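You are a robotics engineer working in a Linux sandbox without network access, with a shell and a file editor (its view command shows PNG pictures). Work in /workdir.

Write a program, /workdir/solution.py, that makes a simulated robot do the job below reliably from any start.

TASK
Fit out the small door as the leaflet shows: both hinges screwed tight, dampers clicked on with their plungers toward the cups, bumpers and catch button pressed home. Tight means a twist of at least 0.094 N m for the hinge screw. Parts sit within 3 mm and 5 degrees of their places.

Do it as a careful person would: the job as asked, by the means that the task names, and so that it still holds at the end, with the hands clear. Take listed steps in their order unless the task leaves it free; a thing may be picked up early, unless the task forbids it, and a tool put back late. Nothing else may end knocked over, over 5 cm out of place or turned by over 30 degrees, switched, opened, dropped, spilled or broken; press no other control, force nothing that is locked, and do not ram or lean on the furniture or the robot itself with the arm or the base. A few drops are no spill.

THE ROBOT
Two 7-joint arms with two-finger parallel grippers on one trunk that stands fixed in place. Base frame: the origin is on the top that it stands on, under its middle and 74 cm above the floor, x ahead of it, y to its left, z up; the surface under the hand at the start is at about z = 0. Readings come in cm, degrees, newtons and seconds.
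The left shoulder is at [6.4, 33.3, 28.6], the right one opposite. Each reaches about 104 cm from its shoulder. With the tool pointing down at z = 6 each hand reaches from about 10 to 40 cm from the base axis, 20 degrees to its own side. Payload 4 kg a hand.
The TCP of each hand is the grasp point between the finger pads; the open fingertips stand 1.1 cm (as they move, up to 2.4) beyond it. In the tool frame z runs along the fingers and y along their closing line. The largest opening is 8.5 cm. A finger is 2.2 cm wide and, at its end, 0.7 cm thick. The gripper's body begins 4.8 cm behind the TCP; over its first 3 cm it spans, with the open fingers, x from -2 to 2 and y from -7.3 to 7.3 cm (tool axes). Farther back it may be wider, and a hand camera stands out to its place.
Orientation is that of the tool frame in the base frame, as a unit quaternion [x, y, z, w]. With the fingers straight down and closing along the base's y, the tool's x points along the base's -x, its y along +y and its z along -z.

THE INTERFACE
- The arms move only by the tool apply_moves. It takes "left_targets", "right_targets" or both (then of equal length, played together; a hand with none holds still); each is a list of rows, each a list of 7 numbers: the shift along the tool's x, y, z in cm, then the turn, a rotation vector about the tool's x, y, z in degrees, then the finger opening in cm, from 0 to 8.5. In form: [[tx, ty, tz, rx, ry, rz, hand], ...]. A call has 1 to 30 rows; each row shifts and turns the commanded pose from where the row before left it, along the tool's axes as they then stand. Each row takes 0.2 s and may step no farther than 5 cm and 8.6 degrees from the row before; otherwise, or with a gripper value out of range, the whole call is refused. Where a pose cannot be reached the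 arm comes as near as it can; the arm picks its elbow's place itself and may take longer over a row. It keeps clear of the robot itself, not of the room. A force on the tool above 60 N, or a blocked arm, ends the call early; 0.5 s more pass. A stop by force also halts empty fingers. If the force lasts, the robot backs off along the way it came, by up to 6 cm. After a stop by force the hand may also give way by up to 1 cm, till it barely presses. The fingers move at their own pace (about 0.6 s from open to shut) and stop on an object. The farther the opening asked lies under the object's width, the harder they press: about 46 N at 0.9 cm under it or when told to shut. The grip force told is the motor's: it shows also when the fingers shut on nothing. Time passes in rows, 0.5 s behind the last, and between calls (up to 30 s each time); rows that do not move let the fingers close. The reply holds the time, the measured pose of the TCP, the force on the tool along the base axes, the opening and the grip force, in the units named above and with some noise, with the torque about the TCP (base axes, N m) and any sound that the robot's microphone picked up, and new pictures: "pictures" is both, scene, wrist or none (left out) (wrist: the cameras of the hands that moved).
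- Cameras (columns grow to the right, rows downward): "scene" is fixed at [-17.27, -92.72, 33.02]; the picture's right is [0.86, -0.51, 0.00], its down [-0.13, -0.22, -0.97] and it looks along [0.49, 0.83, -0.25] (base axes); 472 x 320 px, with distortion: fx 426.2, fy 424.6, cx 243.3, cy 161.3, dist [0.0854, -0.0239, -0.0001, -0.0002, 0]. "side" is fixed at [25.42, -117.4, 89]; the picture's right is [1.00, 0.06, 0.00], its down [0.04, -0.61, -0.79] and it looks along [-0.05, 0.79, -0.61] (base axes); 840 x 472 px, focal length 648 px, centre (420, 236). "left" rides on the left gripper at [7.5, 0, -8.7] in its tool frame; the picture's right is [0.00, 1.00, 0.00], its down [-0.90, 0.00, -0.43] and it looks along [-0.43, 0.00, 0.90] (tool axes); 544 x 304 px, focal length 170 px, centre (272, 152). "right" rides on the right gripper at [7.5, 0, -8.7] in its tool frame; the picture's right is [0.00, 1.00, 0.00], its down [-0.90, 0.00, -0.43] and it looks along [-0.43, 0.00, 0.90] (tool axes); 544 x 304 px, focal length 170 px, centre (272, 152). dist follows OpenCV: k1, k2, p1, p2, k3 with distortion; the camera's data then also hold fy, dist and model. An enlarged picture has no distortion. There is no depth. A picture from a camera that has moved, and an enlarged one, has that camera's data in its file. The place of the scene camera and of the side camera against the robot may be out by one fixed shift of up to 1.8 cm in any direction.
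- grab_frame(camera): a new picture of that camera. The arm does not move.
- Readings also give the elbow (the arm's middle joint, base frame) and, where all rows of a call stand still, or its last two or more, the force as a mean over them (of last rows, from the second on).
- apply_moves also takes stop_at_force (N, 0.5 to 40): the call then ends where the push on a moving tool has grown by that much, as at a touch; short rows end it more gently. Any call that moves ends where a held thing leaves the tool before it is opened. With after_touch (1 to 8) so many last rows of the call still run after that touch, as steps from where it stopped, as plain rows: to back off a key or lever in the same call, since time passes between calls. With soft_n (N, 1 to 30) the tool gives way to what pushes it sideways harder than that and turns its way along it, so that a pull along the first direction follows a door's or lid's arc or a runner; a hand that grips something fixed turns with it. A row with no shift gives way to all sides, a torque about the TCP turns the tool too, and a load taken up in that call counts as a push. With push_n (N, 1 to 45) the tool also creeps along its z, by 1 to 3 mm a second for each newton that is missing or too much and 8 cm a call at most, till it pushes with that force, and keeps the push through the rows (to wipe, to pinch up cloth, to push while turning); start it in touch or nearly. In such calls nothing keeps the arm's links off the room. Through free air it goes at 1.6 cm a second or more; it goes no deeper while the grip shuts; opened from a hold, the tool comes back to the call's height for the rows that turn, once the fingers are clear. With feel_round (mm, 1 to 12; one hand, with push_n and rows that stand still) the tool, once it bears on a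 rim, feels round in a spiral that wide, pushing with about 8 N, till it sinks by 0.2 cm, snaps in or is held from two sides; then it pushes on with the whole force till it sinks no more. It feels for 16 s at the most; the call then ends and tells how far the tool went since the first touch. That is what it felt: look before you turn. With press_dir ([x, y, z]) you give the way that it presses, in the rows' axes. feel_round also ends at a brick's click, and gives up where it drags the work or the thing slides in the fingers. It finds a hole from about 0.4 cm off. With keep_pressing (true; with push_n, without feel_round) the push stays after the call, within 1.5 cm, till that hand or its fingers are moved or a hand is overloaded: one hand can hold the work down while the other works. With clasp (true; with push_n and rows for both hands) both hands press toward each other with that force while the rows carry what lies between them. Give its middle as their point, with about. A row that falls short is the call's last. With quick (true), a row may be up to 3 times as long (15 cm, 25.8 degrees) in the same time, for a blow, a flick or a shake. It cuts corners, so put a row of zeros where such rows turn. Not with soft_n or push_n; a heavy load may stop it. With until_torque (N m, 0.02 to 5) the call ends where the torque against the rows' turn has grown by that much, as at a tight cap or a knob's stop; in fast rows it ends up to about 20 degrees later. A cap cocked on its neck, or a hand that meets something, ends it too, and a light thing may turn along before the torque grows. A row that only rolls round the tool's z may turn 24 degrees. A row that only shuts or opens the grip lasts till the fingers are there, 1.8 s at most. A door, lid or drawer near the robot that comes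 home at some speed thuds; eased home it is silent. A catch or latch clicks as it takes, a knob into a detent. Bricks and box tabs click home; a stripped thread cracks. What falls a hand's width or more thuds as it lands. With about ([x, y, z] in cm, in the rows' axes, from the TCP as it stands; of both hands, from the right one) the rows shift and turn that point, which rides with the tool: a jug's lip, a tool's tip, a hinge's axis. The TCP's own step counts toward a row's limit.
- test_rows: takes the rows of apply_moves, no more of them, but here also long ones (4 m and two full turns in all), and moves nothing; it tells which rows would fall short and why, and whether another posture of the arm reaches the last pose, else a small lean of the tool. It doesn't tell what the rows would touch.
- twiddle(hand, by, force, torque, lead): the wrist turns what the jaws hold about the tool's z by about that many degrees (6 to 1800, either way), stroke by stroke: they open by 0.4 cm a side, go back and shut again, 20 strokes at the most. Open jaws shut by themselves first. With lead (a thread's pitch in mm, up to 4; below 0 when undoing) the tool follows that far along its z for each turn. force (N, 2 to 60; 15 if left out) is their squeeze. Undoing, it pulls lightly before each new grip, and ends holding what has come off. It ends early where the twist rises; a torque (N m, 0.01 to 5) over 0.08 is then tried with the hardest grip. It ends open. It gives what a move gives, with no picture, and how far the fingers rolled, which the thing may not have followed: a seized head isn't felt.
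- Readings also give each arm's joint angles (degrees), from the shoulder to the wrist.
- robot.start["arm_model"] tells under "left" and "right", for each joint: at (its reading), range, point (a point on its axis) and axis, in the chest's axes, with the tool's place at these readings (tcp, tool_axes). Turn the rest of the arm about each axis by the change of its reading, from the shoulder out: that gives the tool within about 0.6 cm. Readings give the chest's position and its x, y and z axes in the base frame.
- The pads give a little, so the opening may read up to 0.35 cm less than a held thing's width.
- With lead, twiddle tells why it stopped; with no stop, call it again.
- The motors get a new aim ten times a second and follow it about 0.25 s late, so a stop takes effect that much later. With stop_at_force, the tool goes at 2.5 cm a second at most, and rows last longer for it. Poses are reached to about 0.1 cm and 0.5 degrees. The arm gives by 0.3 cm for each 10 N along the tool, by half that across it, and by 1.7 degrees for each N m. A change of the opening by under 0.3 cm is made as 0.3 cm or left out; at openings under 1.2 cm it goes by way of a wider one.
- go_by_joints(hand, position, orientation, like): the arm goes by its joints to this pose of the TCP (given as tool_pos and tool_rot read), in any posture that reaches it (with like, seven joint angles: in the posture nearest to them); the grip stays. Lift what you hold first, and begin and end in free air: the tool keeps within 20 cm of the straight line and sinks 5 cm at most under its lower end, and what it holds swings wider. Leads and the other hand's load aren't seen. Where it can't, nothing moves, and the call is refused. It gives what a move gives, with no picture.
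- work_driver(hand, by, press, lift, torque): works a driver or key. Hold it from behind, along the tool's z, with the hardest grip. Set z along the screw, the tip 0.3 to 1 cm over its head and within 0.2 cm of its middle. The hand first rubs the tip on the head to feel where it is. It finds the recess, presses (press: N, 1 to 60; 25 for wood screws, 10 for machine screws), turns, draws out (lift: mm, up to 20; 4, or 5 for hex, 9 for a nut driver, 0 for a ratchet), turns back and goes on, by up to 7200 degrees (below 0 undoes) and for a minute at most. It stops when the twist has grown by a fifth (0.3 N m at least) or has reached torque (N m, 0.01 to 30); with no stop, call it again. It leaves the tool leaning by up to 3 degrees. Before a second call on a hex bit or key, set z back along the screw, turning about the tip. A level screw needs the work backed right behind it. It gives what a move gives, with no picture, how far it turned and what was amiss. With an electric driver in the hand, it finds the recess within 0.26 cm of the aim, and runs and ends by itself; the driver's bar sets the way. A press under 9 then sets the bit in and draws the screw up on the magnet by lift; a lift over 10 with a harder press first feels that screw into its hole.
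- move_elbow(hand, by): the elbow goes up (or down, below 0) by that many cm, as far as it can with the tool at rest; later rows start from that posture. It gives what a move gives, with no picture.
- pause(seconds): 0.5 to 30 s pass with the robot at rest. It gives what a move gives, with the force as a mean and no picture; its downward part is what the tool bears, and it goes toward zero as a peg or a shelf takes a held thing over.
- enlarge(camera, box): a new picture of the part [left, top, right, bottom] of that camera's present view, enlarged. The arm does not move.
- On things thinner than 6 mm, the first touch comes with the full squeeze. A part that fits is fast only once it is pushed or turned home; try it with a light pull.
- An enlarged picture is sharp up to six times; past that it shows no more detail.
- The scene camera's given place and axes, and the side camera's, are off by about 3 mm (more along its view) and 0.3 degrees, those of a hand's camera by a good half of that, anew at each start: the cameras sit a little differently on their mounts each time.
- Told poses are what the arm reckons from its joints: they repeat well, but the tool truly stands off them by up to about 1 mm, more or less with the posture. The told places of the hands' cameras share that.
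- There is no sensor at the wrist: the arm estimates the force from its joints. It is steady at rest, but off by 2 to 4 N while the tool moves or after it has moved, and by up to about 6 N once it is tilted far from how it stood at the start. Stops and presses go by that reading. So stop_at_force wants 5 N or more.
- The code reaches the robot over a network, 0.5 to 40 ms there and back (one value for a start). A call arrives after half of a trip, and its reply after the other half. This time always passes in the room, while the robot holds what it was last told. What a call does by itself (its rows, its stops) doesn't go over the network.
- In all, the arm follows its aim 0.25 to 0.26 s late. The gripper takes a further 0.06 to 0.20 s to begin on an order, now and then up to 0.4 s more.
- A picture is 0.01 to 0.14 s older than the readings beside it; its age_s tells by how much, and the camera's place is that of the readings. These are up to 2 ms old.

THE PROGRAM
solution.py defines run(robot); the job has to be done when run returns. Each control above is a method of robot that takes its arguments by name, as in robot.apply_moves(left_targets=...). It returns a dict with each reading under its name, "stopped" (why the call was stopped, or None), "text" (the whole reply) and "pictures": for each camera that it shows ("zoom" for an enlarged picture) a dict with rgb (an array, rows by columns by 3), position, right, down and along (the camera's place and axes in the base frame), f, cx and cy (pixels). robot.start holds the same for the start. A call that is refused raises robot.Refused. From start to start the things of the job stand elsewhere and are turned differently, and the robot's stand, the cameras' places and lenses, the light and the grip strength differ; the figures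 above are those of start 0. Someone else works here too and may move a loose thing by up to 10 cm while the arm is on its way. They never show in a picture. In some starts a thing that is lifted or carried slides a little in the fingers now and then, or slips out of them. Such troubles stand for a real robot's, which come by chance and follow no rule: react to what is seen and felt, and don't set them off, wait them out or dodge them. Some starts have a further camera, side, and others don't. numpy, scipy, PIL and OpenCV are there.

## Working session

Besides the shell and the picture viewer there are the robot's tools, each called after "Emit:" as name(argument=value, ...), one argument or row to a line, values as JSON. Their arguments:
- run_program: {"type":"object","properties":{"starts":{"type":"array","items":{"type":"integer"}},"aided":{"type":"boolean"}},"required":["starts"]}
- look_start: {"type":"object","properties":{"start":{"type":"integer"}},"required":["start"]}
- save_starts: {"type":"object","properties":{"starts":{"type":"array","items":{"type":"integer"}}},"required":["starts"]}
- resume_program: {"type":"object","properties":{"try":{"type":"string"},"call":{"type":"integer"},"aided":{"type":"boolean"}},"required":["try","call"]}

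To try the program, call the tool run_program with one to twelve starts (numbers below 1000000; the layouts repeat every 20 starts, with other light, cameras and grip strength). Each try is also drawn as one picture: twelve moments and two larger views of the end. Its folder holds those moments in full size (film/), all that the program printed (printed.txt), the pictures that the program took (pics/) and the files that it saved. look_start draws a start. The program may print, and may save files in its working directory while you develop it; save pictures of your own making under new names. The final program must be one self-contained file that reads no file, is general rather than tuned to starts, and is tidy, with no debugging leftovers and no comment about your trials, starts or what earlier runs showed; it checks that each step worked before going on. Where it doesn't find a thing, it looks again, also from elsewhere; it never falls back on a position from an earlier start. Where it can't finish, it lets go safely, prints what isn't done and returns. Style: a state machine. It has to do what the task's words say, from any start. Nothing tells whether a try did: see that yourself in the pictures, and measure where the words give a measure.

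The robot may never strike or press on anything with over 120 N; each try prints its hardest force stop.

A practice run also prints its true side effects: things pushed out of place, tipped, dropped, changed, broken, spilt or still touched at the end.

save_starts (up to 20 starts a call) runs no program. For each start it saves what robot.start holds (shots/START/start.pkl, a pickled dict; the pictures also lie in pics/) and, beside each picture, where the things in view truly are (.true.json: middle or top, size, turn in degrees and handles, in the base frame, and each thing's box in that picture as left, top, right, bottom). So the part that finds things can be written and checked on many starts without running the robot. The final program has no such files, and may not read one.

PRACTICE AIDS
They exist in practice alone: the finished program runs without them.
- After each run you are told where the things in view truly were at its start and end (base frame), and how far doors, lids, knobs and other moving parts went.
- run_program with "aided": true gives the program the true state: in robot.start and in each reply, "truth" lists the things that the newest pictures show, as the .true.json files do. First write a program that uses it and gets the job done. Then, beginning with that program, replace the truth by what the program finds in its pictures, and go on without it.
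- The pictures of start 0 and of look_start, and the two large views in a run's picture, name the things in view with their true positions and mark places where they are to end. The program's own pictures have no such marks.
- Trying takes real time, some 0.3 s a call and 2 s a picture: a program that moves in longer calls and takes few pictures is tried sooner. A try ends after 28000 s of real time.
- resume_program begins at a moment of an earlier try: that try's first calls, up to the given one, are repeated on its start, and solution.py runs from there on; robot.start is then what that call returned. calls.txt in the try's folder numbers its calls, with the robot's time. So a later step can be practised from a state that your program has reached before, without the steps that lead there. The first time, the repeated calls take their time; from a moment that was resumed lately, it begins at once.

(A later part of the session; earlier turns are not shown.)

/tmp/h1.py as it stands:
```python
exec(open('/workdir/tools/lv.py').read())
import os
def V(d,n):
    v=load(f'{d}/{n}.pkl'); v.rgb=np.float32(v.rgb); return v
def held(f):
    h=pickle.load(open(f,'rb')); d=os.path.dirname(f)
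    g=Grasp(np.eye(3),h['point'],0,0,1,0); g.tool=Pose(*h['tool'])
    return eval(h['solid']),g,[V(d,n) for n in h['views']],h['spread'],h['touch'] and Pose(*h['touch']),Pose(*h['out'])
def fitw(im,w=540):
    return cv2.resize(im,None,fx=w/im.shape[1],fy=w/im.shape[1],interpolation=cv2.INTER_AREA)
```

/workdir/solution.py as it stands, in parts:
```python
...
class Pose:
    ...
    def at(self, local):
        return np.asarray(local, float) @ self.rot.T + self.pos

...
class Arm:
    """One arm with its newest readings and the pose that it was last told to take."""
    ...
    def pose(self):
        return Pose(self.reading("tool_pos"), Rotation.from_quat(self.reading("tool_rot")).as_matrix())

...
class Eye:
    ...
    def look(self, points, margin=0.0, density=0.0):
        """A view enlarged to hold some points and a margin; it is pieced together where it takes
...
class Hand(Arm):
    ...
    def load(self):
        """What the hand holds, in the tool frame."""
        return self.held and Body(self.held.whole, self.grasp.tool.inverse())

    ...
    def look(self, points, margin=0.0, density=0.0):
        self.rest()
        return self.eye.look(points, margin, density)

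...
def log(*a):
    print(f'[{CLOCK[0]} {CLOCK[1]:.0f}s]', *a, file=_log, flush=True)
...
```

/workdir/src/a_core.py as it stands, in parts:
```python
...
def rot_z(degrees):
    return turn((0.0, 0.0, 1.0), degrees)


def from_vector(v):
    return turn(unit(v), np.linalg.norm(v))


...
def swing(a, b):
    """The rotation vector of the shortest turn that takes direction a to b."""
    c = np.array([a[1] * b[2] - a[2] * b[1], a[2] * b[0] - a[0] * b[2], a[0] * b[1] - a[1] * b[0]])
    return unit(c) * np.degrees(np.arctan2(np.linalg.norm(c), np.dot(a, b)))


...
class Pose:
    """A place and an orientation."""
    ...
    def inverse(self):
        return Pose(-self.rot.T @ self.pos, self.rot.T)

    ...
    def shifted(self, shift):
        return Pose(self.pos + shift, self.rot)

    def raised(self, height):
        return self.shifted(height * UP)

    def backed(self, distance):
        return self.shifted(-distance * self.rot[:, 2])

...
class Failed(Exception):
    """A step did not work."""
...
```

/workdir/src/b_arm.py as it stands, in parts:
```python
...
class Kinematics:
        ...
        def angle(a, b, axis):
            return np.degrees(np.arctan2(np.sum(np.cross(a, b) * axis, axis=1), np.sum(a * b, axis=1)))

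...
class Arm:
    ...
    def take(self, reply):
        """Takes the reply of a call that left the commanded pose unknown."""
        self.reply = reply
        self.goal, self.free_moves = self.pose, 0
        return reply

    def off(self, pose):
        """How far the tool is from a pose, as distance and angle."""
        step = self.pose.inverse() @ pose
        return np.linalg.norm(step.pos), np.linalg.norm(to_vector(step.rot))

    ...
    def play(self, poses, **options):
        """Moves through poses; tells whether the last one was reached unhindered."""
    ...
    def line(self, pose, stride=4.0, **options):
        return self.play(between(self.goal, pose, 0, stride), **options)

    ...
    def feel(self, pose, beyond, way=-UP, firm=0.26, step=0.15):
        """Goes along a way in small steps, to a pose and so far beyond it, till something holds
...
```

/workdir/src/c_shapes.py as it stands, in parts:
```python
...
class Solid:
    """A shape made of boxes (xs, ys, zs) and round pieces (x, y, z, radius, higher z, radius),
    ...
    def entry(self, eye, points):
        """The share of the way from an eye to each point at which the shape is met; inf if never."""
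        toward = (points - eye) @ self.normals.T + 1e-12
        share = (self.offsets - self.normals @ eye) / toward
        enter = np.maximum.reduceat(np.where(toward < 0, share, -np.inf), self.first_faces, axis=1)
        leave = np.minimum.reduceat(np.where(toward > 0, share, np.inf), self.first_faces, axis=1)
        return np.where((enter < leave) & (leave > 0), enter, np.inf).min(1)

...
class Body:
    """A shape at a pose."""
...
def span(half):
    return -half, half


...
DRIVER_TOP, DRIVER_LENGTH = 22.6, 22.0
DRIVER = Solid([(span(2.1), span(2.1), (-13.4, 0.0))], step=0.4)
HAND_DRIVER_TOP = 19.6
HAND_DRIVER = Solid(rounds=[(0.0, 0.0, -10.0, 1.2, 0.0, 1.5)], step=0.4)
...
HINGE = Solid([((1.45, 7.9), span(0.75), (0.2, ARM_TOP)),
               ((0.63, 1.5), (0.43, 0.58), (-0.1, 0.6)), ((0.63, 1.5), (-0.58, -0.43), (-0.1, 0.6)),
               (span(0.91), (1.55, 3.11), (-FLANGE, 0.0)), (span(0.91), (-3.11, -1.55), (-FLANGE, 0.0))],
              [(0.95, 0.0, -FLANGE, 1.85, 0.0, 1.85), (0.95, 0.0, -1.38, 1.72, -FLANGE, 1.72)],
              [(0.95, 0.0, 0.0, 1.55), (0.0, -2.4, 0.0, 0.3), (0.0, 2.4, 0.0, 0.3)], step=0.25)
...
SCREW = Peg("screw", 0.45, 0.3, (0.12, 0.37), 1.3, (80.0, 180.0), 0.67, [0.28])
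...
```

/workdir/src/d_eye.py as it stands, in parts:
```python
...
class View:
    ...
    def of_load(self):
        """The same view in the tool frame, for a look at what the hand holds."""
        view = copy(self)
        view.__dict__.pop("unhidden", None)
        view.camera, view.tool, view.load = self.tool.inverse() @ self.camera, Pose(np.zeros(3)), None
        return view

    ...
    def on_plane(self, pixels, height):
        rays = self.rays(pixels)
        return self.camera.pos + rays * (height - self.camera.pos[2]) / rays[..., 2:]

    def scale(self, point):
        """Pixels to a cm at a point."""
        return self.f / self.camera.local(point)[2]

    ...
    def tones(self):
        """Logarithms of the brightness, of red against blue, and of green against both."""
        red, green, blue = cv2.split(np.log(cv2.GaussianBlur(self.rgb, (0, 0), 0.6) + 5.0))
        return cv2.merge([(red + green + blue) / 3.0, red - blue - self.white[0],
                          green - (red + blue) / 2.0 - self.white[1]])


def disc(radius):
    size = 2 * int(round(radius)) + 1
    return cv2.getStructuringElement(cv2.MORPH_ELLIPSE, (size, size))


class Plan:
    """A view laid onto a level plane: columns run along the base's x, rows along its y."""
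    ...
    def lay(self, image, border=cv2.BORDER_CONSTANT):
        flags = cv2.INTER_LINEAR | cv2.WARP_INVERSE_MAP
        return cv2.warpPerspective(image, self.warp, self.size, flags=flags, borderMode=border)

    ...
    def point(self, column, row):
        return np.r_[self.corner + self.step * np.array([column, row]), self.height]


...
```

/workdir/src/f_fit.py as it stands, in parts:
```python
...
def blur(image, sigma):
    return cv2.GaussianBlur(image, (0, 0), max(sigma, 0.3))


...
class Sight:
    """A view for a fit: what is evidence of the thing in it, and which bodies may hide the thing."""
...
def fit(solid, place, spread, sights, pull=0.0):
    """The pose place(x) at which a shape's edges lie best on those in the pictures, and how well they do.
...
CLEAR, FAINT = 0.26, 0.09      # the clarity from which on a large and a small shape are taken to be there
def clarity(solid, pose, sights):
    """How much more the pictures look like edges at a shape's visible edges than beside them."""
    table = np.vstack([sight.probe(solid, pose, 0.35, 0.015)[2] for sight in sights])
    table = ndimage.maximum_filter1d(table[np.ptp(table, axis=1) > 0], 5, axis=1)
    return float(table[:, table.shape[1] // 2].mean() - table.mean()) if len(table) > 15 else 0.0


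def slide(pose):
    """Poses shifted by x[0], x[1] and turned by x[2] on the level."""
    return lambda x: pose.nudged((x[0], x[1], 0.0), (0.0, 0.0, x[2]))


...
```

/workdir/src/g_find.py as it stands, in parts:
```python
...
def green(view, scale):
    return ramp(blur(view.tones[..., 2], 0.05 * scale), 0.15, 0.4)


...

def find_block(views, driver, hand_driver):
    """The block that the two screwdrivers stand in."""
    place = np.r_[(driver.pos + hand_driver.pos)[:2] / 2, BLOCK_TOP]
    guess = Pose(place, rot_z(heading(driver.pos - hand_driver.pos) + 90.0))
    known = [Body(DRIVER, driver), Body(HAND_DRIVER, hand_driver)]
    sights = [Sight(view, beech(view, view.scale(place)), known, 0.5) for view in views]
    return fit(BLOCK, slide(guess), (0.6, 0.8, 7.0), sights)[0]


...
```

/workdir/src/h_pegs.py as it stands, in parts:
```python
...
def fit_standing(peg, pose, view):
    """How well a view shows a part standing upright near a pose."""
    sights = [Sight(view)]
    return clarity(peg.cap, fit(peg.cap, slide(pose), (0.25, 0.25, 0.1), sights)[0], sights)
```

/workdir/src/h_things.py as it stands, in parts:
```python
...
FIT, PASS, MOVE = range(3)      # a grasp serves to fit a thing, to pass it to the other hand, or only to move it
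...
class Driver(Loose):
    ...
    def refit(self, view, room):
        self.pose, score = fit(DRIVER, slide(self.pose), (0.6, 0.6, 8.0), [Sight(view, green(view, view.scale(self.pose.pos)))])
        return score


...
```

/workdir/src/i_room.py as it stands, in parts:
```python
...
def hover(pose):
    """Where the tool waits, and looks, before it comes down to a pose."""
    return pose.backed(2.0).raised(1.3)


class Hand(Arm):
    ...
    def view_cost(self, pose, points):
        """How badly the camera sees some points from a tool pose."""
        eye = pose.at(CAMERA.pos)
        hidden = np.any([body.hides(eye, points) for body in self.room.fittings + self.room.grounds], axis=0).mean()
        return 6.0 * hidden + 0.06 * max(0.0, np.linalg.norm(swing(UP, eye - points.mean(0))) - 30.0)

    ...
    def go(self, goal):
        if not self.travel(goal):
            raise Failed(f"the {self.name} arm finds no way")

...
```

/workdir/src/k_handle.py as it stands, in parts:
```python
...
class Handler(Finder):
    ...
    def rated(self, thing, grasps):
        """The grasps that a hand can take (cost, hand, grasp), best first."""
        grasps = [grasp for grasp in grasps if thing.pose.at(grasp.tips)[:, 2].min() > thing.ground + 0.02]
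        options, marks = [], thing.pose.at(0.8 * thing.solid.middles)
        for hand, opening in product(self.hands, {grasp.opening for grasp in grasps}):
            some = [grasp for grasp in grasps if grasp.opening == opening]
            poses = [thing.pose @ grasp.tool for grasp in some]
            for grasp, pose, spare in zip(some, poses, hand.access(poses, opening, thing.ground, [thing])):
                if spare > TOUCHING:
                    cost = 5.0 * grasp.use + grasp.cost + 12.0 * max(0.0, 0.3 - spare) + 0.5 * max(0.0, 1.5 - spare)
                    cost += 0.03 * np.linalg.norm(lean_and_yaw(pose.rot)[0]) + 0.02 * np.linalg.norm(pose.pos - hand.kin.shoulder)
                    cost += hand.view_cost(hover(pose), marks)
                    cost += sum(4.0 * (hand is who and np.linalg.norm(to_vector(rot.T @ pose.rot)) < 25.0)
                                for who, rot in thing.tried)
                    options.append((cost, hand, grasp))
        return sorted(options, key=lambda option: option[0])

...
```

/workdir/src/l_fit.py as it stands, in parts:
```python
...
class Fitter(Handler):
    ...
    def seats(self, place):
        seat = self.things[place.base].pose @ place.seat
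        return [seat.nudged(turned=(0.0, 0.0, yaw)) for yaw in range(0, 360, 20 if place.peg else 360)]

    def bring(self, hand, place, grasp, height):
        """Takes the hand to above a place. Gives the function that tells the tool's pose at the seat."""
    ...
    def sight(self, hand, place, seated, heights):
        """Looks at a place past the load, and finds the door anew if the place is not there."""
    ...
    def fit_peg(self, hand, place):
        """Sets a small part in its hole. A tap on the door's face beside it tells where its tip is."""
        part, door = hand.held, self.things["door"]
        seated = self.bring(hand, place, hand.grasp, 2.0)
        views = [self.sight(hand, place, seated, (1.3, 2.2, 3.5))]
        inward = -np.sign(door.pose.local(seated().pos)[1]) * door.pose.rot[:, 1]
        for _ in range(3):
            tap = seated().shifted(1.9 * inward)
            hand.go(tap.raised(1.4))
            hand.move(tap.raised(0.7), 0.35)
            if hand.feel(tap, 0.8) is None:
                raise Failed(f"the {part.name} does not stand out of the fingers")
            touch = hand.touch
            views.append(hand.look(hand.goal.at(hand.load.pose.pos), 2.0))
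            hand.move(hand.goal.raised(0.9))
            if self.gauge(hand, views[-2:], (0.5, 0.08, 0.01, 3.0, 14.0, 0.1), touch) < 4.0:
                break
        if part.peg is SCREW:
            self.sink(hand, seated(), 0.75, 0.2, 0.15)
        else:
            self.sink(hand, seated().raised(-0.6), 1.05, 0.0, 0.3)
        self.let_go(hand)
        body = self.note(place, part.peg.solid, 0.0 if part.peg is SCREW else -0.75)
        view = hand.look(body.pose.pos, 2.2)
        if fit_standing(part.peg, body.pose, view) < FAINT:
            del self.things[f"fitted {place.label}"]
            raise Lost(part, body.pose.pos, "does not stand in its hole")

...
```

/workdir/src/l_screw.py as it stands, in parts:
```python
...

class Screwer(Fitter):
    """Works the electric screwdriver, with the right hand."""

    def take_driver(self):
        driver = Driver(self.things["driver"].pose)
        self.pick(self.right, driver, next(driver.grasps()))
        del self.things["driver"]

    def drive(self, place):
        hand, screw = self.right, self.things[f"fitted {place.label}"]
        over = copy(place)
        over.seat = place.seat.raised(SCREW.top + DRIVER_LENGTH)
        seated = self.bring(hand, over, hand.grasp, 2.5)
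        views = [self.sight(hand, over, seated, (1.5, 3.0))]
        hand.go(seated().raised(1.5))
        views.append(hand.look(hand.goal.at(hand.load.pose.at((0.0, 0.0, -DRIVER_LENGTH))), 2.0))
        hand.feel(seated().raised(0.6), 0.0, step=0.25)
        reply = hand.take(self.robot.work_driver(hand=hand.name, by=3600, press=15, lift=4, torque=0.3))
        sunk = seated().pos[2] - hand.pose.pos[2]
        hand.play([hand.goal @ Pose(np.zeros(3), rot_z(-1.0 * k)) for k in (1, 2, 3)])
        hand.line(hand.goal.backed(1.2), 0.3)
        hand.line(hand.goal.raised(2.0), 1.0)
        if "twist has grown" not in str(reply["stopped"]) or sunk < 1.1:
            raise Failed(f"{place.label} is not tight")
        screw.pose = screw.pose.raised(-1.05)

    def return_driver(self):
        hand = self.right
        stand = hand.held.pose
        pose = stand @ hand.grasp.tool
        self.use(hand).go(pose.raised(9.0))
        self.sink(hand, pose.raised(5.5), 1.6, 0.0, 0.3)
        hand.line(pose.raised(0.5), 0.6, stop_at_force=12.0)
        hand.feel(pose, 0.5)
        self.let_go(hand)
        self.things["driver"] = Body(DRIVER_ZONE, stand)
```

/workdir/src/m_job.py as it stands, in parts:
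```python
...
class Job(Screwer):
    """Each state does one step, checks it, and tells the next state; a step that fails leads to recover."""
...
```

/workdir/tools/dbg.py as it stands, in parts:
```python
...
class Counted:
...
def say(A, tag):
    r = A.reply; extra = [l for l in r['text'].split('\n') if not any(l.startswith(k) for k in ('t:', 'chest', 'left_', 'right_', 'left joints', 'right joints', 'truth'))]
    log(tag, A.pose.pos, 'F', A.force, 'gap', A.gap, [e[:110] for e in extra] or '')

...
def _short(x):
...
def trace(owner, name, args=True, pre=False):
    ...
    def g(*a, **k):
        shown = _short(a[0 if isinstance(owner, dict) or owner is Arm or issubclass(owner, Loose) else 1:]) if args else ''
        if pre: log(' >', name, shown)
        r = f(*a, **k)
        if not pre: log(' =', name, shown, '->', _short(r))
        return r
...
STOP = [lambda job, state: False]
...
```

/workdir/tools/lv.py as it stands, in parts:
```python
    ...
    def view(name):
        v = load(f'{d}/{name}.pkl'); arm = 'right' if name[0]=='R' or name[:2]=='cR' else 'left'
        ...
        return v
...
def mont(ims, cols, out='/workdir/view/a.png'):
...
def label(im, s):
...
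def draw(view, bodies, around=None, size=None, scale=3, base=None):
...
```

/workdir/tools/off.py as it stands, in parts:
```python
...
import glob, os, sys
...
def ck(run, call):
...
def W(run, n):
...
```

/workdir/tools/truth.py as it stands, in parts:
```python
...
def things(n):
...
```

View /workdir/view/a.png

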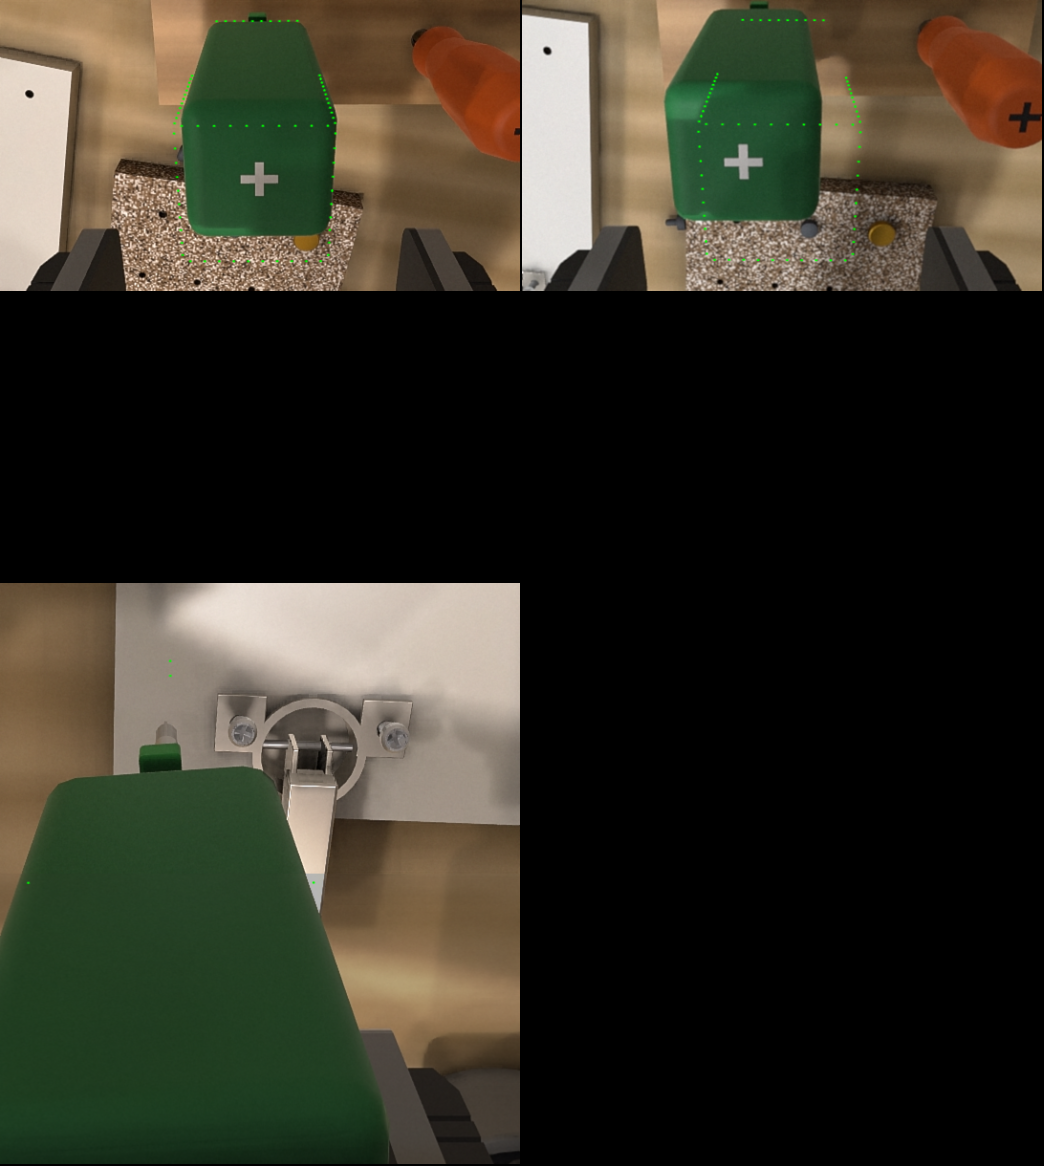

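```bash
cd /workdir && cat > /tmp/a10.py <<'E'
exec(open('/workdir/tools/off.py').read())
ims=[]
for run,n,c,y in (('028_start17',308,(23.63,-0.44,2.15),175),('028_start17',404,(23.72,-0.55,2.15),174.9),('028_start17',500,(22.72,-17.38,2.15),176),('028_start17',512,(22.57,-17.41,2.15),174.7),('028_start17',624,(22.73,-17.48,2.15),175.6),('028_start17',628,(22.53,-17.36,2.15),176.6)):
    v=W(run,n); ims.append(label(draw(v,[Body(HINGE,Pose(c,rot_z(y)))],np.array(c),4.2,420),n))
mont(ims,3)
E
python3 /tmp/a10.py
```

```text
(no output)
```

View /workdir/view/a.png

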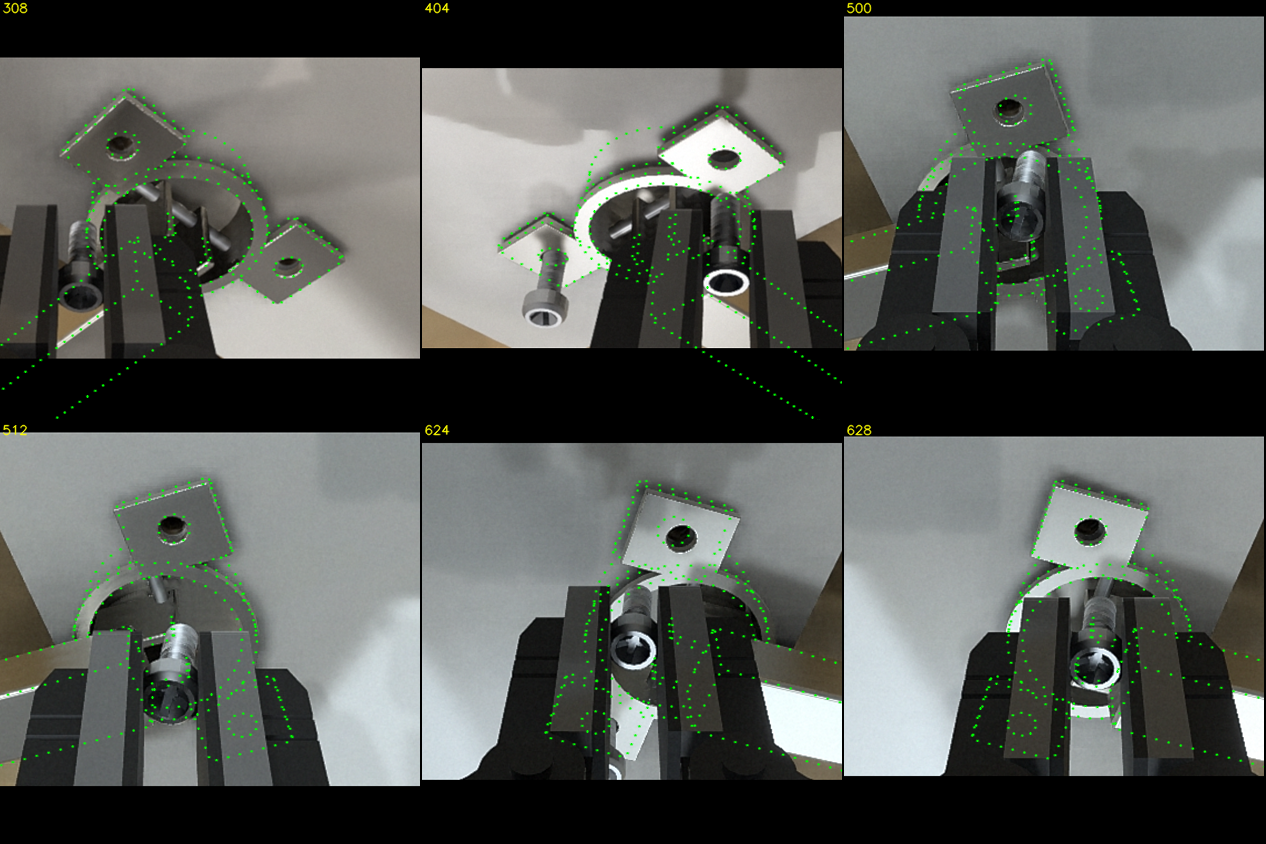

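```bash
cd /workdir && tools/rs 'state is State.PICK' && cat >> solution.py <<'E'
_f3 = Arm.feel
def _feel3(self, pose, beyond, *a, **k):
    r = _f3(self, pose, beyond, *a, **k)
    if self.held:
        v = self.look(self.goal.at(self.load.pose.at((0,0,-1.2))), 1.5); log('  view', v.name, self.pose.pos)
    return r
Arm.feel = _feel3
E
cat runs/028_start17/ck.txt | head -12; sed -n 300,304p runs/028_start17/calls.txt
```

```text
0073 128.8 25.98 56.03 33.02 27.01 -28.06 31.98
0088 146.5 26.5 26.76 14.77 26.0 -56.02 32.98
0103 163.7 34.75 17.19 7.53 26.0 -56.02 32.97
0138 185.6 19.93 -0.24 7.35 26.0 -56.01 32.97
0156 202.7 25.09 23.48 15.15 26.0 -56.01 32.97
0171 218.8 36.38 25.41 7.56 26.0 -56.01 32.98
0205 243.6 18.97 -17.31 7.03 26.0 -56.01 32.98
0288 403.3 26.03 55.97 32.92 27.12 -12.01 9.96
0302 421.0 26.03 55.95 32.92 24.04 -41.57 6.93
0360 465.3 26.03 55.95 32.92 24.51 2.45 7.21
0371 483.8 23.62 -36.96 6.04 26.15 -55.89 32.98
0380 493.0 23.74 -37.11 5.98 26.15 -55.89 32.98
300 418.8 s apply_moves
301 419.7 s apply_moves
302 421.0 s apply_moves
303 421.1 s test_rows
304 424.6 s apply_moves
```

Emit:
resume_program(
  try="028_start17",
  call=302,
)

```text
start 17: the program ran to its end; ended at 402 s after 12 calls; force stops 0; side effects: fit tools pz was pushed out of place; fit tools power was pushed out of place; picture: runs/029_start17/film.png
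truly, at the start (base frame, cm): small door middle [31.3, -9.5, 1.0], turned -93.0 degrees; soft-close hinge middle [36.6, 25.3, 2.4], turned -101.0 degrees; soft-close hinge middle [35.0, 17.0, 2.4], turned -101.0 degrees; clip-on damper middle [26.7, 27.1, 3.7], turned -101.0 degrees; clip-on damper middle [25.2, 18.9, 3.7], turned -101.0 degrees; hinge screw middle [16.7, -34.5, 0.3], turned -96.0 degrees; hinge screw middle [23.3, -37.3, 2.3], turned -91.0 degrees; hinge screw middle [23.2, -41.3, 2.3], turned -91.0 degrees; hinge screw middle [23.7, -51.5, 0.3], turned -149.0 degrees; push-in bumper middle [27.2, -29.9, 0.6], turned 97.0 degrees; push-in bumper middle [28.5, -39.3, 2.3], turned -91.0 degrees; catch button middle [28.5, -44.3, 2.3], turned -91.0 degrees; electric cross screwdriver middle [42.7, -35.7, 15.9], turned -86.0 degrees; cross screwdriver middle [43.4, -44.2, 10.1], turned -86.0 degrees; way bar (green end pushed in: it drives in; red: o middle [42.2, -35.7, 10.8], slid to 0.5 (shut -0.5, open 0.5); electric cross screwdriver shaft middle [42.8, -35.6, 5.5], turned to 0.0 degrees (shut 0.0, open 360.0)
truly, at the end (base frame, cm): small door middle [31.2, -9.5, 1.0], turned -93.0 degrees; soft-close hinge middle [19.1, -17.3, 2.1], turned -93.0 degrees; soft-close hinge middle [20.0, -0.3, 2.1], turned -94.0 degrees; clip-on damper middle [26.7, 27.1, 3.7], turned -101.0 degrees; clip-on damper middle [25.2, 18.9, 3.7], turned -101.0 degrees; hinge screw middle [16.7, -34.5, 0.3], turned -96.0 degrees; hinge screw middle [23.3, -37.3, 2.3], turned -91.0 degrees; hinge screw middle [23.2, -41.3, 2.3], turned -91.0 degrees; hinge screw middle [23.7, -51.5, 0.3], turned -149.0 degrees; push-in bumper middle [27.2, -29.9, 0.6], turned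 97.0 degrees; push-in bumper middle [28.5, -39.3, 2.3], turned -91.0 degrees; catch button middle [28.5, -44.3, 2.3], turned -91.0 degrees; screw board middle [25.7, -39.3, 1.1], turned -91.0 degrees; cross screwdriver middle [43.9, -44.2, 10.1], turned 161.0 degrees; electric cross screwdriver middle [43.4, -35.2, 15.9], turned -11.0 degrees; way bar (green end pushed in: it drives in; red: o middle [43.2, -35.8, 10.9], slid to 0.5 (shut -0.5, open 0.5)
truly, parts that move: way bar (green end pushed in: it drives in; red: o slides from -5 (shut) to 5 (open) mm: 5 at the start, 5 to 5 on the way, 5 at the end; electric cross screwdriver shaft turns from 0 (shut) to 360 (open) degrees: 0 at the start, 0 to 0 on the way, 0 at the end
resumed 30.59 028_start17 0473
pass over: the hands find no place to meet
Not done: screw 3, screw 4, screw 1, screw 2, damper 1, damper 2, bumper 1, bumper 2, catch button 1
```

```bash
cd /workdir && ls runs/029_start17 | head -20; head -5 runs/029_start17/ck.txt; head -5 runs/029_start17/log.txt; wc -l runs/029_start17/calls.txt; sed -n '296,306p' runs/029_start17/calls.txt; grep -c REFUSED runs/028_start17/log.txt; grep REFUSED runs/028_start17/log.txt | head; head -3 runs/028_start17/calls.txt
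```

```text
calls.txt
ck.txt
ck_0473.pkl
ck_0485.pkl
film
film.png
log.txt
printed.txt
solution.py
0473 580.7 26.03 55.96 32.91 20.84 -57.23 17.9
0485 402.0 26.04 55.96 32.91 20.8 -57.22 17.85
0485 402.0 26.04 55.96 32.91 20.8 -57.22 17.85
[473 581s] STATE PASS_OVER screw 3 cpu 0
[474 390s]   way right [ 23.64 -52.62   4.48] -> [ 32.91 -10.45  12.19] [25.4  19.58 -0.  ] -111 None 0.3s
[475 391s]   way right [ 23.64 -52.62   4.48] -> [ 33.79 -10.61  10.94] [40.67 44.96 -0.  ] -92 None 0.4s
[476 392s]   way right [ 23.64 -52.62   4.48] -> [32.91  1.55 12.19] [25.4  19.58 -0.  ] -111 None 0.3s
[477 393s]   way right [ 23.64 -52.62   4.48] -> [ 33.82 -10.57  11.43] [32.21 48.93 -0.  ] -100 None 0.4s
314 runs/029_start17/calls.txt
296 383.4 s apply_moves
297 384.1 s apply_moves
298 384.8 s apply_moves
299 385.6 s apply_moves
300 386.3 s apply_moves
301 387.2 s apply_moves
302 388.5 s apply_moves
303 389.9 s apply_moves
304 391.0 s apply_moves
305 392.1 s apply_moves
306 393.2 s apply_moves
1
[249 322s]   REFUSED go_by_joints it found no way there; nothing moved
1 0.9 s apply_moves
2 1.9 s apply_moves
3 10.2 s go_by_joints
```

```bash
cd /workdir && paste runs/028_start17/calls.txt runs/029_start17/calls.txt | awk 'NR<=302{d=$2-$6; if (NR==1 || d-p>0.9 || p-d>0.9 || $4!=$8) print; p=d}' | head -30; tail -12 runs/029_start17/calls.txt | tr '\n' ';'
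```

```text
1 0.9 s apply_moves	1 0.9 s apply_moves
262 368.4 s go_by_joints	262 349.4 s go_by_joints
269 380.4 s go_by_joints	269 355.0 s go_by_joints
276 392.6 s go_by_joints	276 359.1 s go_by_joints
303 389.9 s apply_moves;304 391.0 s apply_moves;305 392.1 s apply_moves;306 393.2 s apply_moves;307 394.3 s apply_moves;308 395.4 s apply_moves;309 396.4 s apply_moves;310 397.6 s apply_moves;311 398.7 s apply_moves;312 399.8 s apply_moves;313 400.9 s apply_moves;314 402.0 s apply_moves;
```

```bash
cd /workdir && cat > /tmp/a11.py <<'E'
exec(open('/workdir/tools/off.py').read())
ims=[]
for run,n,c,y in (('028_start3',934,(42.28,-26.69,22.6),-170.1),('028_start17',661,(41.8,-36.8,22.6),-176.4)):
    v=W(run,n); scale=v.scale(np.array(c)); ev=green(v,scale)
    handle=cv2.morphologyEx(ev,cv2.MORPH_CLOSE,disc(0.3*scale))>0
    handle=cv2.erode(np.uint8(handle),disc(0.4*scale))>0
    cross=handle&(ev<0); r,cc=np.nonzero(cross); pts=v.on_plane(np.column_stack([cc,r]),DRIVER_TOP)
    m=pts.mean(0); z=(pts-m)[:,:2]@[1,1j]; print(m,len(pts)/scale**2,np.degrees(np.angle(np.sum(z**4)))/4, np.abs(z).max())
    p=Pose(m,rot_z(y))
    for L in (13.4,12,11,10,9):
      for hw in (2.1,2.0):
        S=Solid([(span(hw),span(hw),(-L,-0.3))],step=0.4)
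        q,sc=fit(S,slide(p),(0.15,0.15,8),[Sight(v,ev)]); print('  ',L,hw,_short(q),round(sc,2))
    ims.append(fitw(draw(v,[Body(DRIVER,p)],scale=1),500))
v=W('028_start3',955); ims.append(fitw(v.rgb,500))
v=W('028_start3',951); ims.append(draw(v,[],v.tool.at((0.6,0,19.2)),2.2,300))
mont(ims,2)
E
python3 /tmp/a11.py; grep -c REFUSED runs/028_start3/log.txt; grep REFUSED runs/028_start3/log.txt | cut -c1-12 | tr '\n' ' '; python3 -c "
import sys; sys.path.insert(0,'tools')
from truth import things
for t in things(3):
    if 'electric' in t['name'] or 'way' in t['name'] or 'hinge screw' in t['name']: print(t)" | cut -c1-330 | head -5
```

```text
[ 42.85 -26.71  22.6 ] 0.4555245042843243 10.520729323179175 0.5271057958955119
   13.4 2.1 [ 42.63 -26.73  22.6 ]y-175.1t0.0 0.49
   13.4 2.0 [ 42.67 -26.74  22.6 ]y-169.4t0.0 0.73
   12 2.1 [ 42.81 -26.69  22.6 ]y-178.0t0.0 0.41
   12 2.0 [ 42.64 -26.72  22.6 ]y-170.3t0.0 0.88
   11 2.1 [ 42.72 -26.82  22.6 ]y-171.6t0.0 0.48
   11 2.0 [ 42.86 -26.73  22.6 ]y-171.0t0.0 0.79
   10 2.1 [ 42.94 -26.62  22.6 ]y-170.0t0.0 0.63
   10 2.0 [ 42.87 -26.73  22.6 ]y-170.6t0.0 0.69
   9 2.1 [ 42.96 -26.61  22.6 ]y-170.2t0.0 0.53
   9 2.0 [ 42.69 -26.74  22.6 ]y-169.3t0.0 0.73
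[ 43.  -35.8  22.6] 0.5260103790868882 -6.944318070395466 4.023551240438013
   13.4 2.1 [ 42.9  -35.86  22.6 ]y-176.2t0.0 0.6
   13.4 2.0 [ 42.8  -35.78  22.6 ]y-176.2t0.0 0.77
   12 2.1 [ 42.9  -35.86  22.6 ]y-176.2t0.0 0.6
   12 2.0 [ 42.79 -35.78  22.6 ]y-176.2t0.0 0.77
   11 2.1 [ 42.9  -35.86  22.6 ]y-176.2t0.0 0.57
   11 2.0 [ 42.79 -35.78  22.6 ]y-176.1t0.0 0.84
   10 2.1 [ 42.89 -35.86  22.6 ]y-175.8t0.0 0.63
   10 2.0 [ 42.91 -35.77  22.6 ]y-176.2t0.0 0.71
   9 2.1 [ 42.91 -35.86  22.6 ]y-176.2t0.0 0.62
   9 2.0 [ 42.8  -35.78  22.6 ]y-176.2t0.0 0.75
5
[220 266s]   [232 293s]   [241 329s]   [249 355s]   [269 414s]   {'name': 'hinge screw', 'centre': [15.6, -22.5, 0.3], 'size': [0.9, 0.9, 1.8], 'yaw': -125.0, 'tilt': 80, 'foot_top_z': [-0.4, 1.1], 'box': [230, 238, 240, 244]}
{'name': 'hinge screw', 'centre': [17.7, -26.0, 0.3], 'size': [0.9, 0.9, 1.8], 'yaw': -85.0, 'tilt': 80, 'foot_top_z': [-0.4, 1.1], 'box': [247, 245, 255, 254]}
{'name': 'hinge screw', 'centre': [17.3, -34.0, 0.3], 'size': [0.9, 0.9, 1.8], 'yaw': 83.0, 'tilt': 80, 'foot_top_z': [-0.4, 1.1], 'box': [254, 276, 265, 283]}
{'name': 'hinge screw', 'centre': [20.5, -37.1, 0.3], 'size': [0.9, 0.9, 1.8], 'yaw': 65.0, 'tilt': 80, 'foot_top_z': [-0.4, 1.1], 'box': [281, 286, 293, 294]}
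{'name': 'electric cross screwdriver', 'centre': [42.9, -26.6, 15.9], 'size': [4.2, 4.2, 13.4], 'yaw': -80.0, 'tilt': 1, 'foot_top_z': [9.2, 22.6], 'box': [375, 115, 417, 194]}
```

View /workdir/view/a.png

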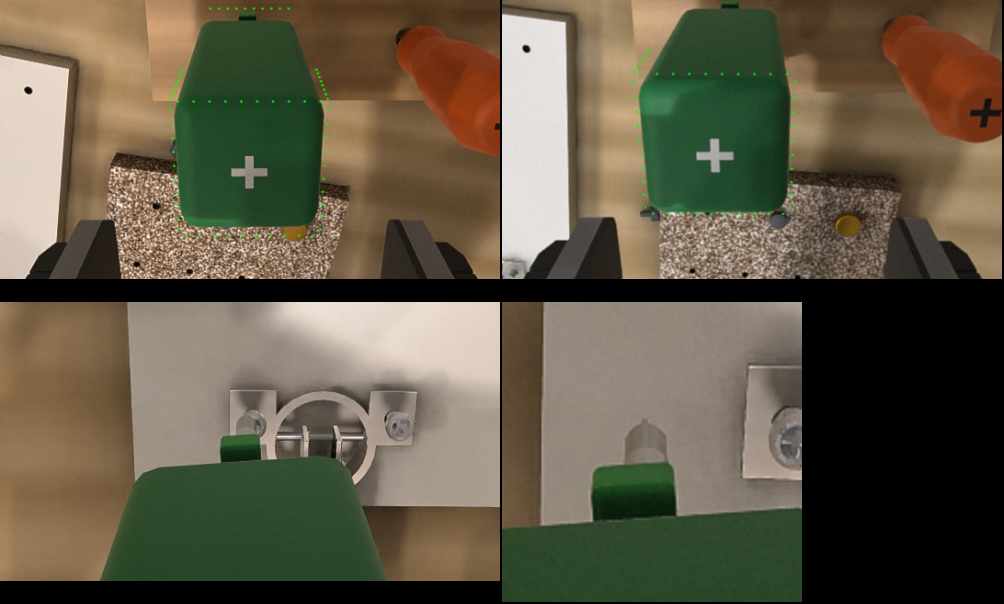

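```bash
cd /workdir && python3 - <<'E'
def sub(p,a,b):
    s=open(p).read(); assert a in s,(p,a); open(p,'w').write(s.replace(a,b))
sub('src/c_shapes.py','''DRIVER = Solid([(span(2.1), span(2.1), (-13.4, 0.0))], step=0.4)
''','''DRIVER = Solid([(span(2.0), span(2.0), (-11.5, -0.3))], step=0.4)
BIT = Solid(rounds=[(0.0, 0.0, -DRIVER_LENGTH, 0.04, -21.1, 0.3), (0.0, 0.0, -21.1, 0.3, -17.0, 0.3)], step=0.12)
''')
sub('src/g_find.py','''def find_block(''','''def fit_driver(view, guess):
    """The electric screwdriver's pose from the white cross on its top, and how well its handle fits there."""
    scale = view.scale(guess.pos)
    evidence = green(view, scale)
    _, labels, stats, centres = cv2.connectedComponentsWithStats(np.uint8(evidence < 0.0))
    crosses = [view.on_plane(centre, DRIVER_TOP) for (*_, width, tall, area), centre in zip(stats, centres)
               if 0.25 < area / scale ** 2 < 0.8 and 0.6 < width / scale < 1.5 and 0.6 < tall / scale < 1.5]
    fits = [(cross, *fit(DRIVER, slide(Pose(cross, guess.rot)), (0.15, 0.15, 10.0), [Sight(view, evidence)])) for cross in crosses]
    return max([(guess, 0.0)] + [(Pose(cross, pose.rot), score) for cross, pose, score in fits], key=lambda entry: entry[1])


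def fit_bit(grasp, views, reach):
    """The tool's pose in the frame of the screwdriver that it holds, from where the bit shows beyond the bar."""
    hold = grasp.tool.inverse()
    pivot = hold.at(grasp.point)

    def place(x):
        rot = from_vector(np.degrees((-x[1], x[0], 0.0)) / (DRIVER_LENGTH + grasp.point[2]))
        return Pose(pivot + rot @ (hold.pos - pivot), rot @ hold.rot)

    shaft = Body(Solid([(span(1.5), span(1.5), (-19.0, -16.0))], step=9.0), hold)
    sights = [Sight(view.of_load(), None, [shaft]) for view in views]
    pose, _ = fit(BIT, place, (reach, reach), sights, 0.02)
    return pose.inverse(), clarity(BIT, pose, sights)


def find_block(''')
sub('src/h_things.py','''        self.pose, score = fit(DRIVER, slide(self.pose), (0.6, 0.6, 8.0), [Sight(view, green(view, view.scale(self.pose.pos)))])
''','''        self.pose, score = fit_driver(view, self.pose)
''')
E
cat > /tmp/a12.py <<'E'
exec(open('/workdir/tools/off.py').read())
for run,n,c,y in (('028_start3',934,(42.28,-26.69,22.6),-170.1),('028_start17',661,(41.8,-36.8,22.6),-176.4)):
    print(_short(fit_driver(W(run,n),Pose(c,rot_z(y)))))
job=ck('028_start3',950); g=job.right.grasp; g.tool=g.tool.shifted((0.55,0,0))
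ims=[]
for ns in ((951,),(955,),(970,),(989,),(951,970)):
    vs=[W('028_start3',n) for n in ns]; t,sc=fit_bit(g,vs,0.7); tip=t.inverse().at((0,0,-22.)); print(ns,tip,sc)
    v=vs[0].of_load(); ims+=[draw(v,[Body(BIT,t.inverse())],tip,1.5,260)]
mont(ims,5)
E
python3 /tmp/a12.py
```

```text
([ 42.85 -26.71  22.6 ]y-169.3t0.0 0.83)
([ 42.77 -35.77  22.6 ]y-176.5t0.0 0.84)
(951,) [ 0.54 -0.   19.75] 0.0
(955,) [ 0.54 -0.   19.75] 0.0
(970,) [ 0.54 -0.   19.75] 0.0
(989,) [ 0.54 -0.   19.75] 0.0
(951, 970) [ 0.54 -0.   19.75] 0.0
```

View /workdir/view/a.png

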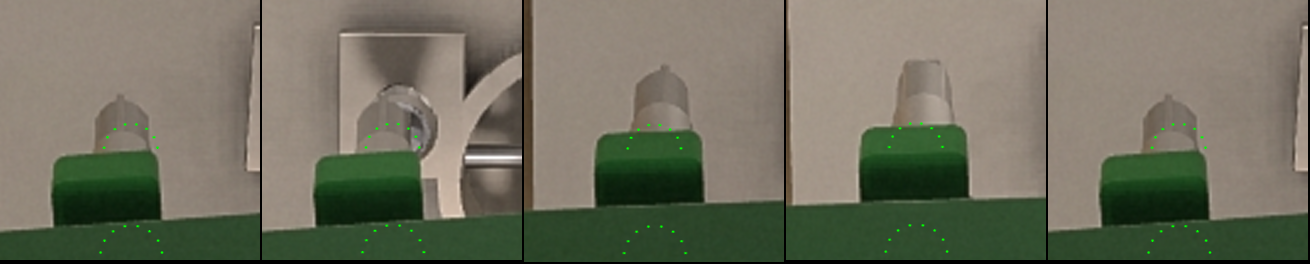

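```bash
cd /workdir && python3 - <<'E'
import re
def sub(p,a,b):
    s=open(p).read(); assert a in s,(p,a); open(p,'w').write(s.replace(a,b))
s=open('src/c_shapes.py').read(); s=re.sub(r'BIT = .*\n','',s); open('src/c_shapes.py','w').write(s)
s=open('src/g_find.py').read(); a=s.index('def fit_bit('); b=s.index('def find_block(')
s=s[:a]+'''def find_bit(view, guess):
    """The tip of the screwdriver in the hand, in the tool frame, or None. It shows just beyond the green bar's end."""
    view = view.of_load()
    plan = Plan(view, guess[2], guess, (2.5, 2.0), 0.02)
    rows, columns = np.nonzero(blur(plan.lay(green(view, view.scale(guess))), 2.0) > 0.3)
    if len(rows) < 500:
        return None
    end = columns.max()
    middle = rows[columns > end - 15].mean()
    light = blur(plan.lay(view.tones[..., 0]), 1.2)
    sides, front = np.zeros((2, 61, 61), np.float32)
    sides[[16, 44], 4:22], front[23:38, [14, 33]] = 1.0, 1.0
    fits = sum(cv2.filter2D(np.tanh(np.abs(np.gradient(light, axis=axis)) / 0.015), -1, pattern / pattern.sum())
               for axis, pattern in enumerate((sides, front)))
    row, column = np.indices(fits.shape)
    fits -= ((row - middle) / 25.0) ** 2 + ((column - end - 42.0) / 60.0) ** 2 + (column < end + 20)
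    _, score, _, best = cv2.minMaxLoc(fits)
    return plan.point(*best) if score > 0.6 else None


'''+s[b:]
open('src/g_find.py','w').write(s)
E
cat > /tmp/a12.py <<'E'
exec(open('/workdir/tools/off.py').read())
ims=[]
_m=cv2.minMaxLoc
for a in sys.argv[1:]:
    run,ns=a.split(':')
    for n in ns.split(','):
        v=W(run,int(n)); tip=find_bit(v,np.array([0.3,0,19.7])); print(n,tip)
        if tip is None: tip=np.array([0.3,0,19.7])
        ims+=[draw(v.of_load(),[Body(Solid(rounds=[(0,0,-0.01,0.05,0,0.05)]),Pose(tip))],tip,1.2,220)]
mont(ims,6)
E
python3 /tmp/a12.py 028_start3:951,955,970,974,989,993
```

```text
951 [ 0.86 -0.12 19.7 ]
955 [ 0.84 -0.14 19.7 ]
970 [ 1.2   0.08 19.7 ]
974 [ 1.18  0.04 19.7 ]
989 [ 1.3   0.06 19.7 ]
993 [ 1.3   0.04 19.7 ]
```

View /workdir/view/a.png

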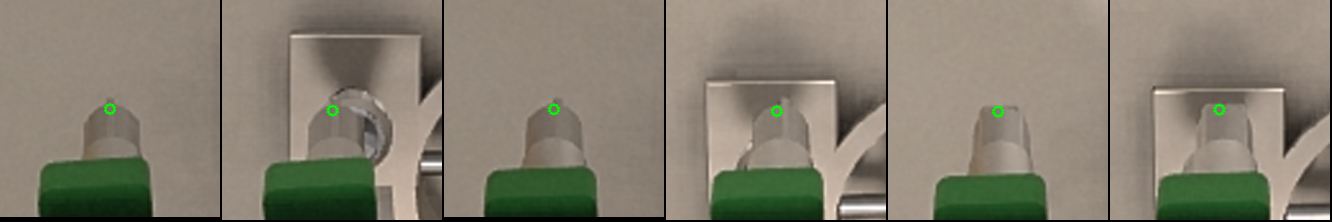

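```bash
cd /workdir && python3 - <<'E'
def sub(p,a,b):
    s=open(p).read(); assert a in s,(p,a); open(p,'w').write(s.replace(a,b))
sub('src/h_pegs.py','''    """How well a view shows a part standing upright near a pose."""
    sights = [Sight(view)]
    return clarity(peg.cap, fit(peg.cap, slide(pose), (0.25, 0.25, 0.1), sights)[0], sights)''','''    """Where a view shows a part standing upright near a pose, and how well."""
    sights = [Sight(view)]
    pose, _ = fit(peg.cap, slide(pose), (0.3, 0.3, 0.1), sights)
    return pose, clarity(peg.cap, pose, sights)''')
sub('src/l_fit.py','body.pose, view) < FAINT','body.pose, view)[1] < FAINT')
sub('src/k_handle.py','''                    cost += hand.view_cost(hover(pose), marks)
''','''                    cost += hand.view_cost(hover(pose), marks) + 0.2 * max(0.0, -hand.side * pose.pos[1] - 22.0)
''')
s=open('src/l_screw.py').read(); a=s.index('    def drive('); b=s.index('    def return_driver')
s=s[:a]+'''    def gauge_driver(self, view):
        """Corrects how the screwdriver sits in the hand by where its tip is seen."""
        hand, hold = self.right, self.right.load.pose
        pivot, guess = hold.at(hand.grasp.point), hold.at((0.0, 0.0, -DRIVER_LENGTH))
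        tip = find_bit(view, guess)
        if tip is None:
            raise Failed("the screwdriver's tip is not to be seen")
        rot = from_vector(swing(guess - pivot, tip - pivot))
        hand.grasp.tool = Pose(pivot + rot @ (hold.pos - pivot), rot @ hold.rot).inverse()

    def drive(self, place):
        """Drives a screw that stands in its hole until the twist rises with its head down on the flange."""
        hand, screw = self.right, self.things[f"fitted {place.label}"]
        over = copy(place)
        over.seat = place.seat.raised(SCREW.top + DRIVER_LENGTH)
        seated = self.bring(hand, over, hand.grasp, 2.5)
        view = self.sight(hand, over, seated, (1.5, 3.0))
        self.gauge_driver(view)
        seat = self.seats(place)[0]
        head, score = fit_standing(SCREW, Pose(np.r_[seat.pos[:2], screw.pose.pos[2]]), view)
        if score < FAINT:
            raise Failed(f"{place.label} is not to be seen in its hole")
        pose = seated().shifted(head.pos - seat.pos)
        hand.go(pose.raised(1.6))
        hand.feel(pose.raised(0.6), 0.0, step=0.2)
        reply = hand.take(self.robot.work_driver(hand=hand.name, by=3600, press=15, lift=4, torque=0.3))
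        sunk = seated().pos[2] - hand.pose.pos[2] - RECESS
        hand.play([hand.goal @ Pose(np.zeros(3), rot_z(-1.0 * k)) for k in (1, 2, 3)])
        hand.line(hand.goal.backed(1.2), 0.3)
        hand.line(hand.goal.raised(2.0), 1.0)
        screw.pose = seat.raised(-np.clip(sunk, 0.0, THREAD))
        if "twist has grown" not in str(reply["stopped"]) or sunk < THREAD - 0.3:
            raise Failed(f"{place.label} is not tight")

'''+s[b:]
s=s.replace('''class Screwer(''','''RECESS = 0.35             # how deep the bit sits in a screw's head
THREAD = 1.05             # how far a screw goes in from where it stands


class Screwer(''')
open('src/l_screw.py','w').write(s)
E
cat >> tools/dbg.py <<'E'
trace(_G, 'find_bit')
_tk = Arm.take
def _take(self, reply):
    r = _tk(self, reply)
    if 'turned' in reply['text'] or 'twist' in reply['text'] or 'recess' in reply['text']: say(self, '   driver')
    return r
Arm.take = _take
E
cat > tools/e15.py <<'E'
_f3 = Arm.feel
def _feel3(self, pose, beyond, *a, **k):
    r = _f3(self, pose, beyond, *a, **k)
    if isinstance(self.held, Part) and self.grasp.use == FIT and beyond < 0.3:
        v = self.look(self.goal.at(self.load.pose.at((0,0,-1.2))), 1.5); log('  view', v.name, self.pose.pos)
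    return r
Arm.feel = _feel3
def run(robot):
    STOP[0] = lambda job, state: sum(job.failures.values()) >= 5
    Job(Counted(robot)).run()
E
tools/mk tools/e15.py
```

```text
(no output)
```

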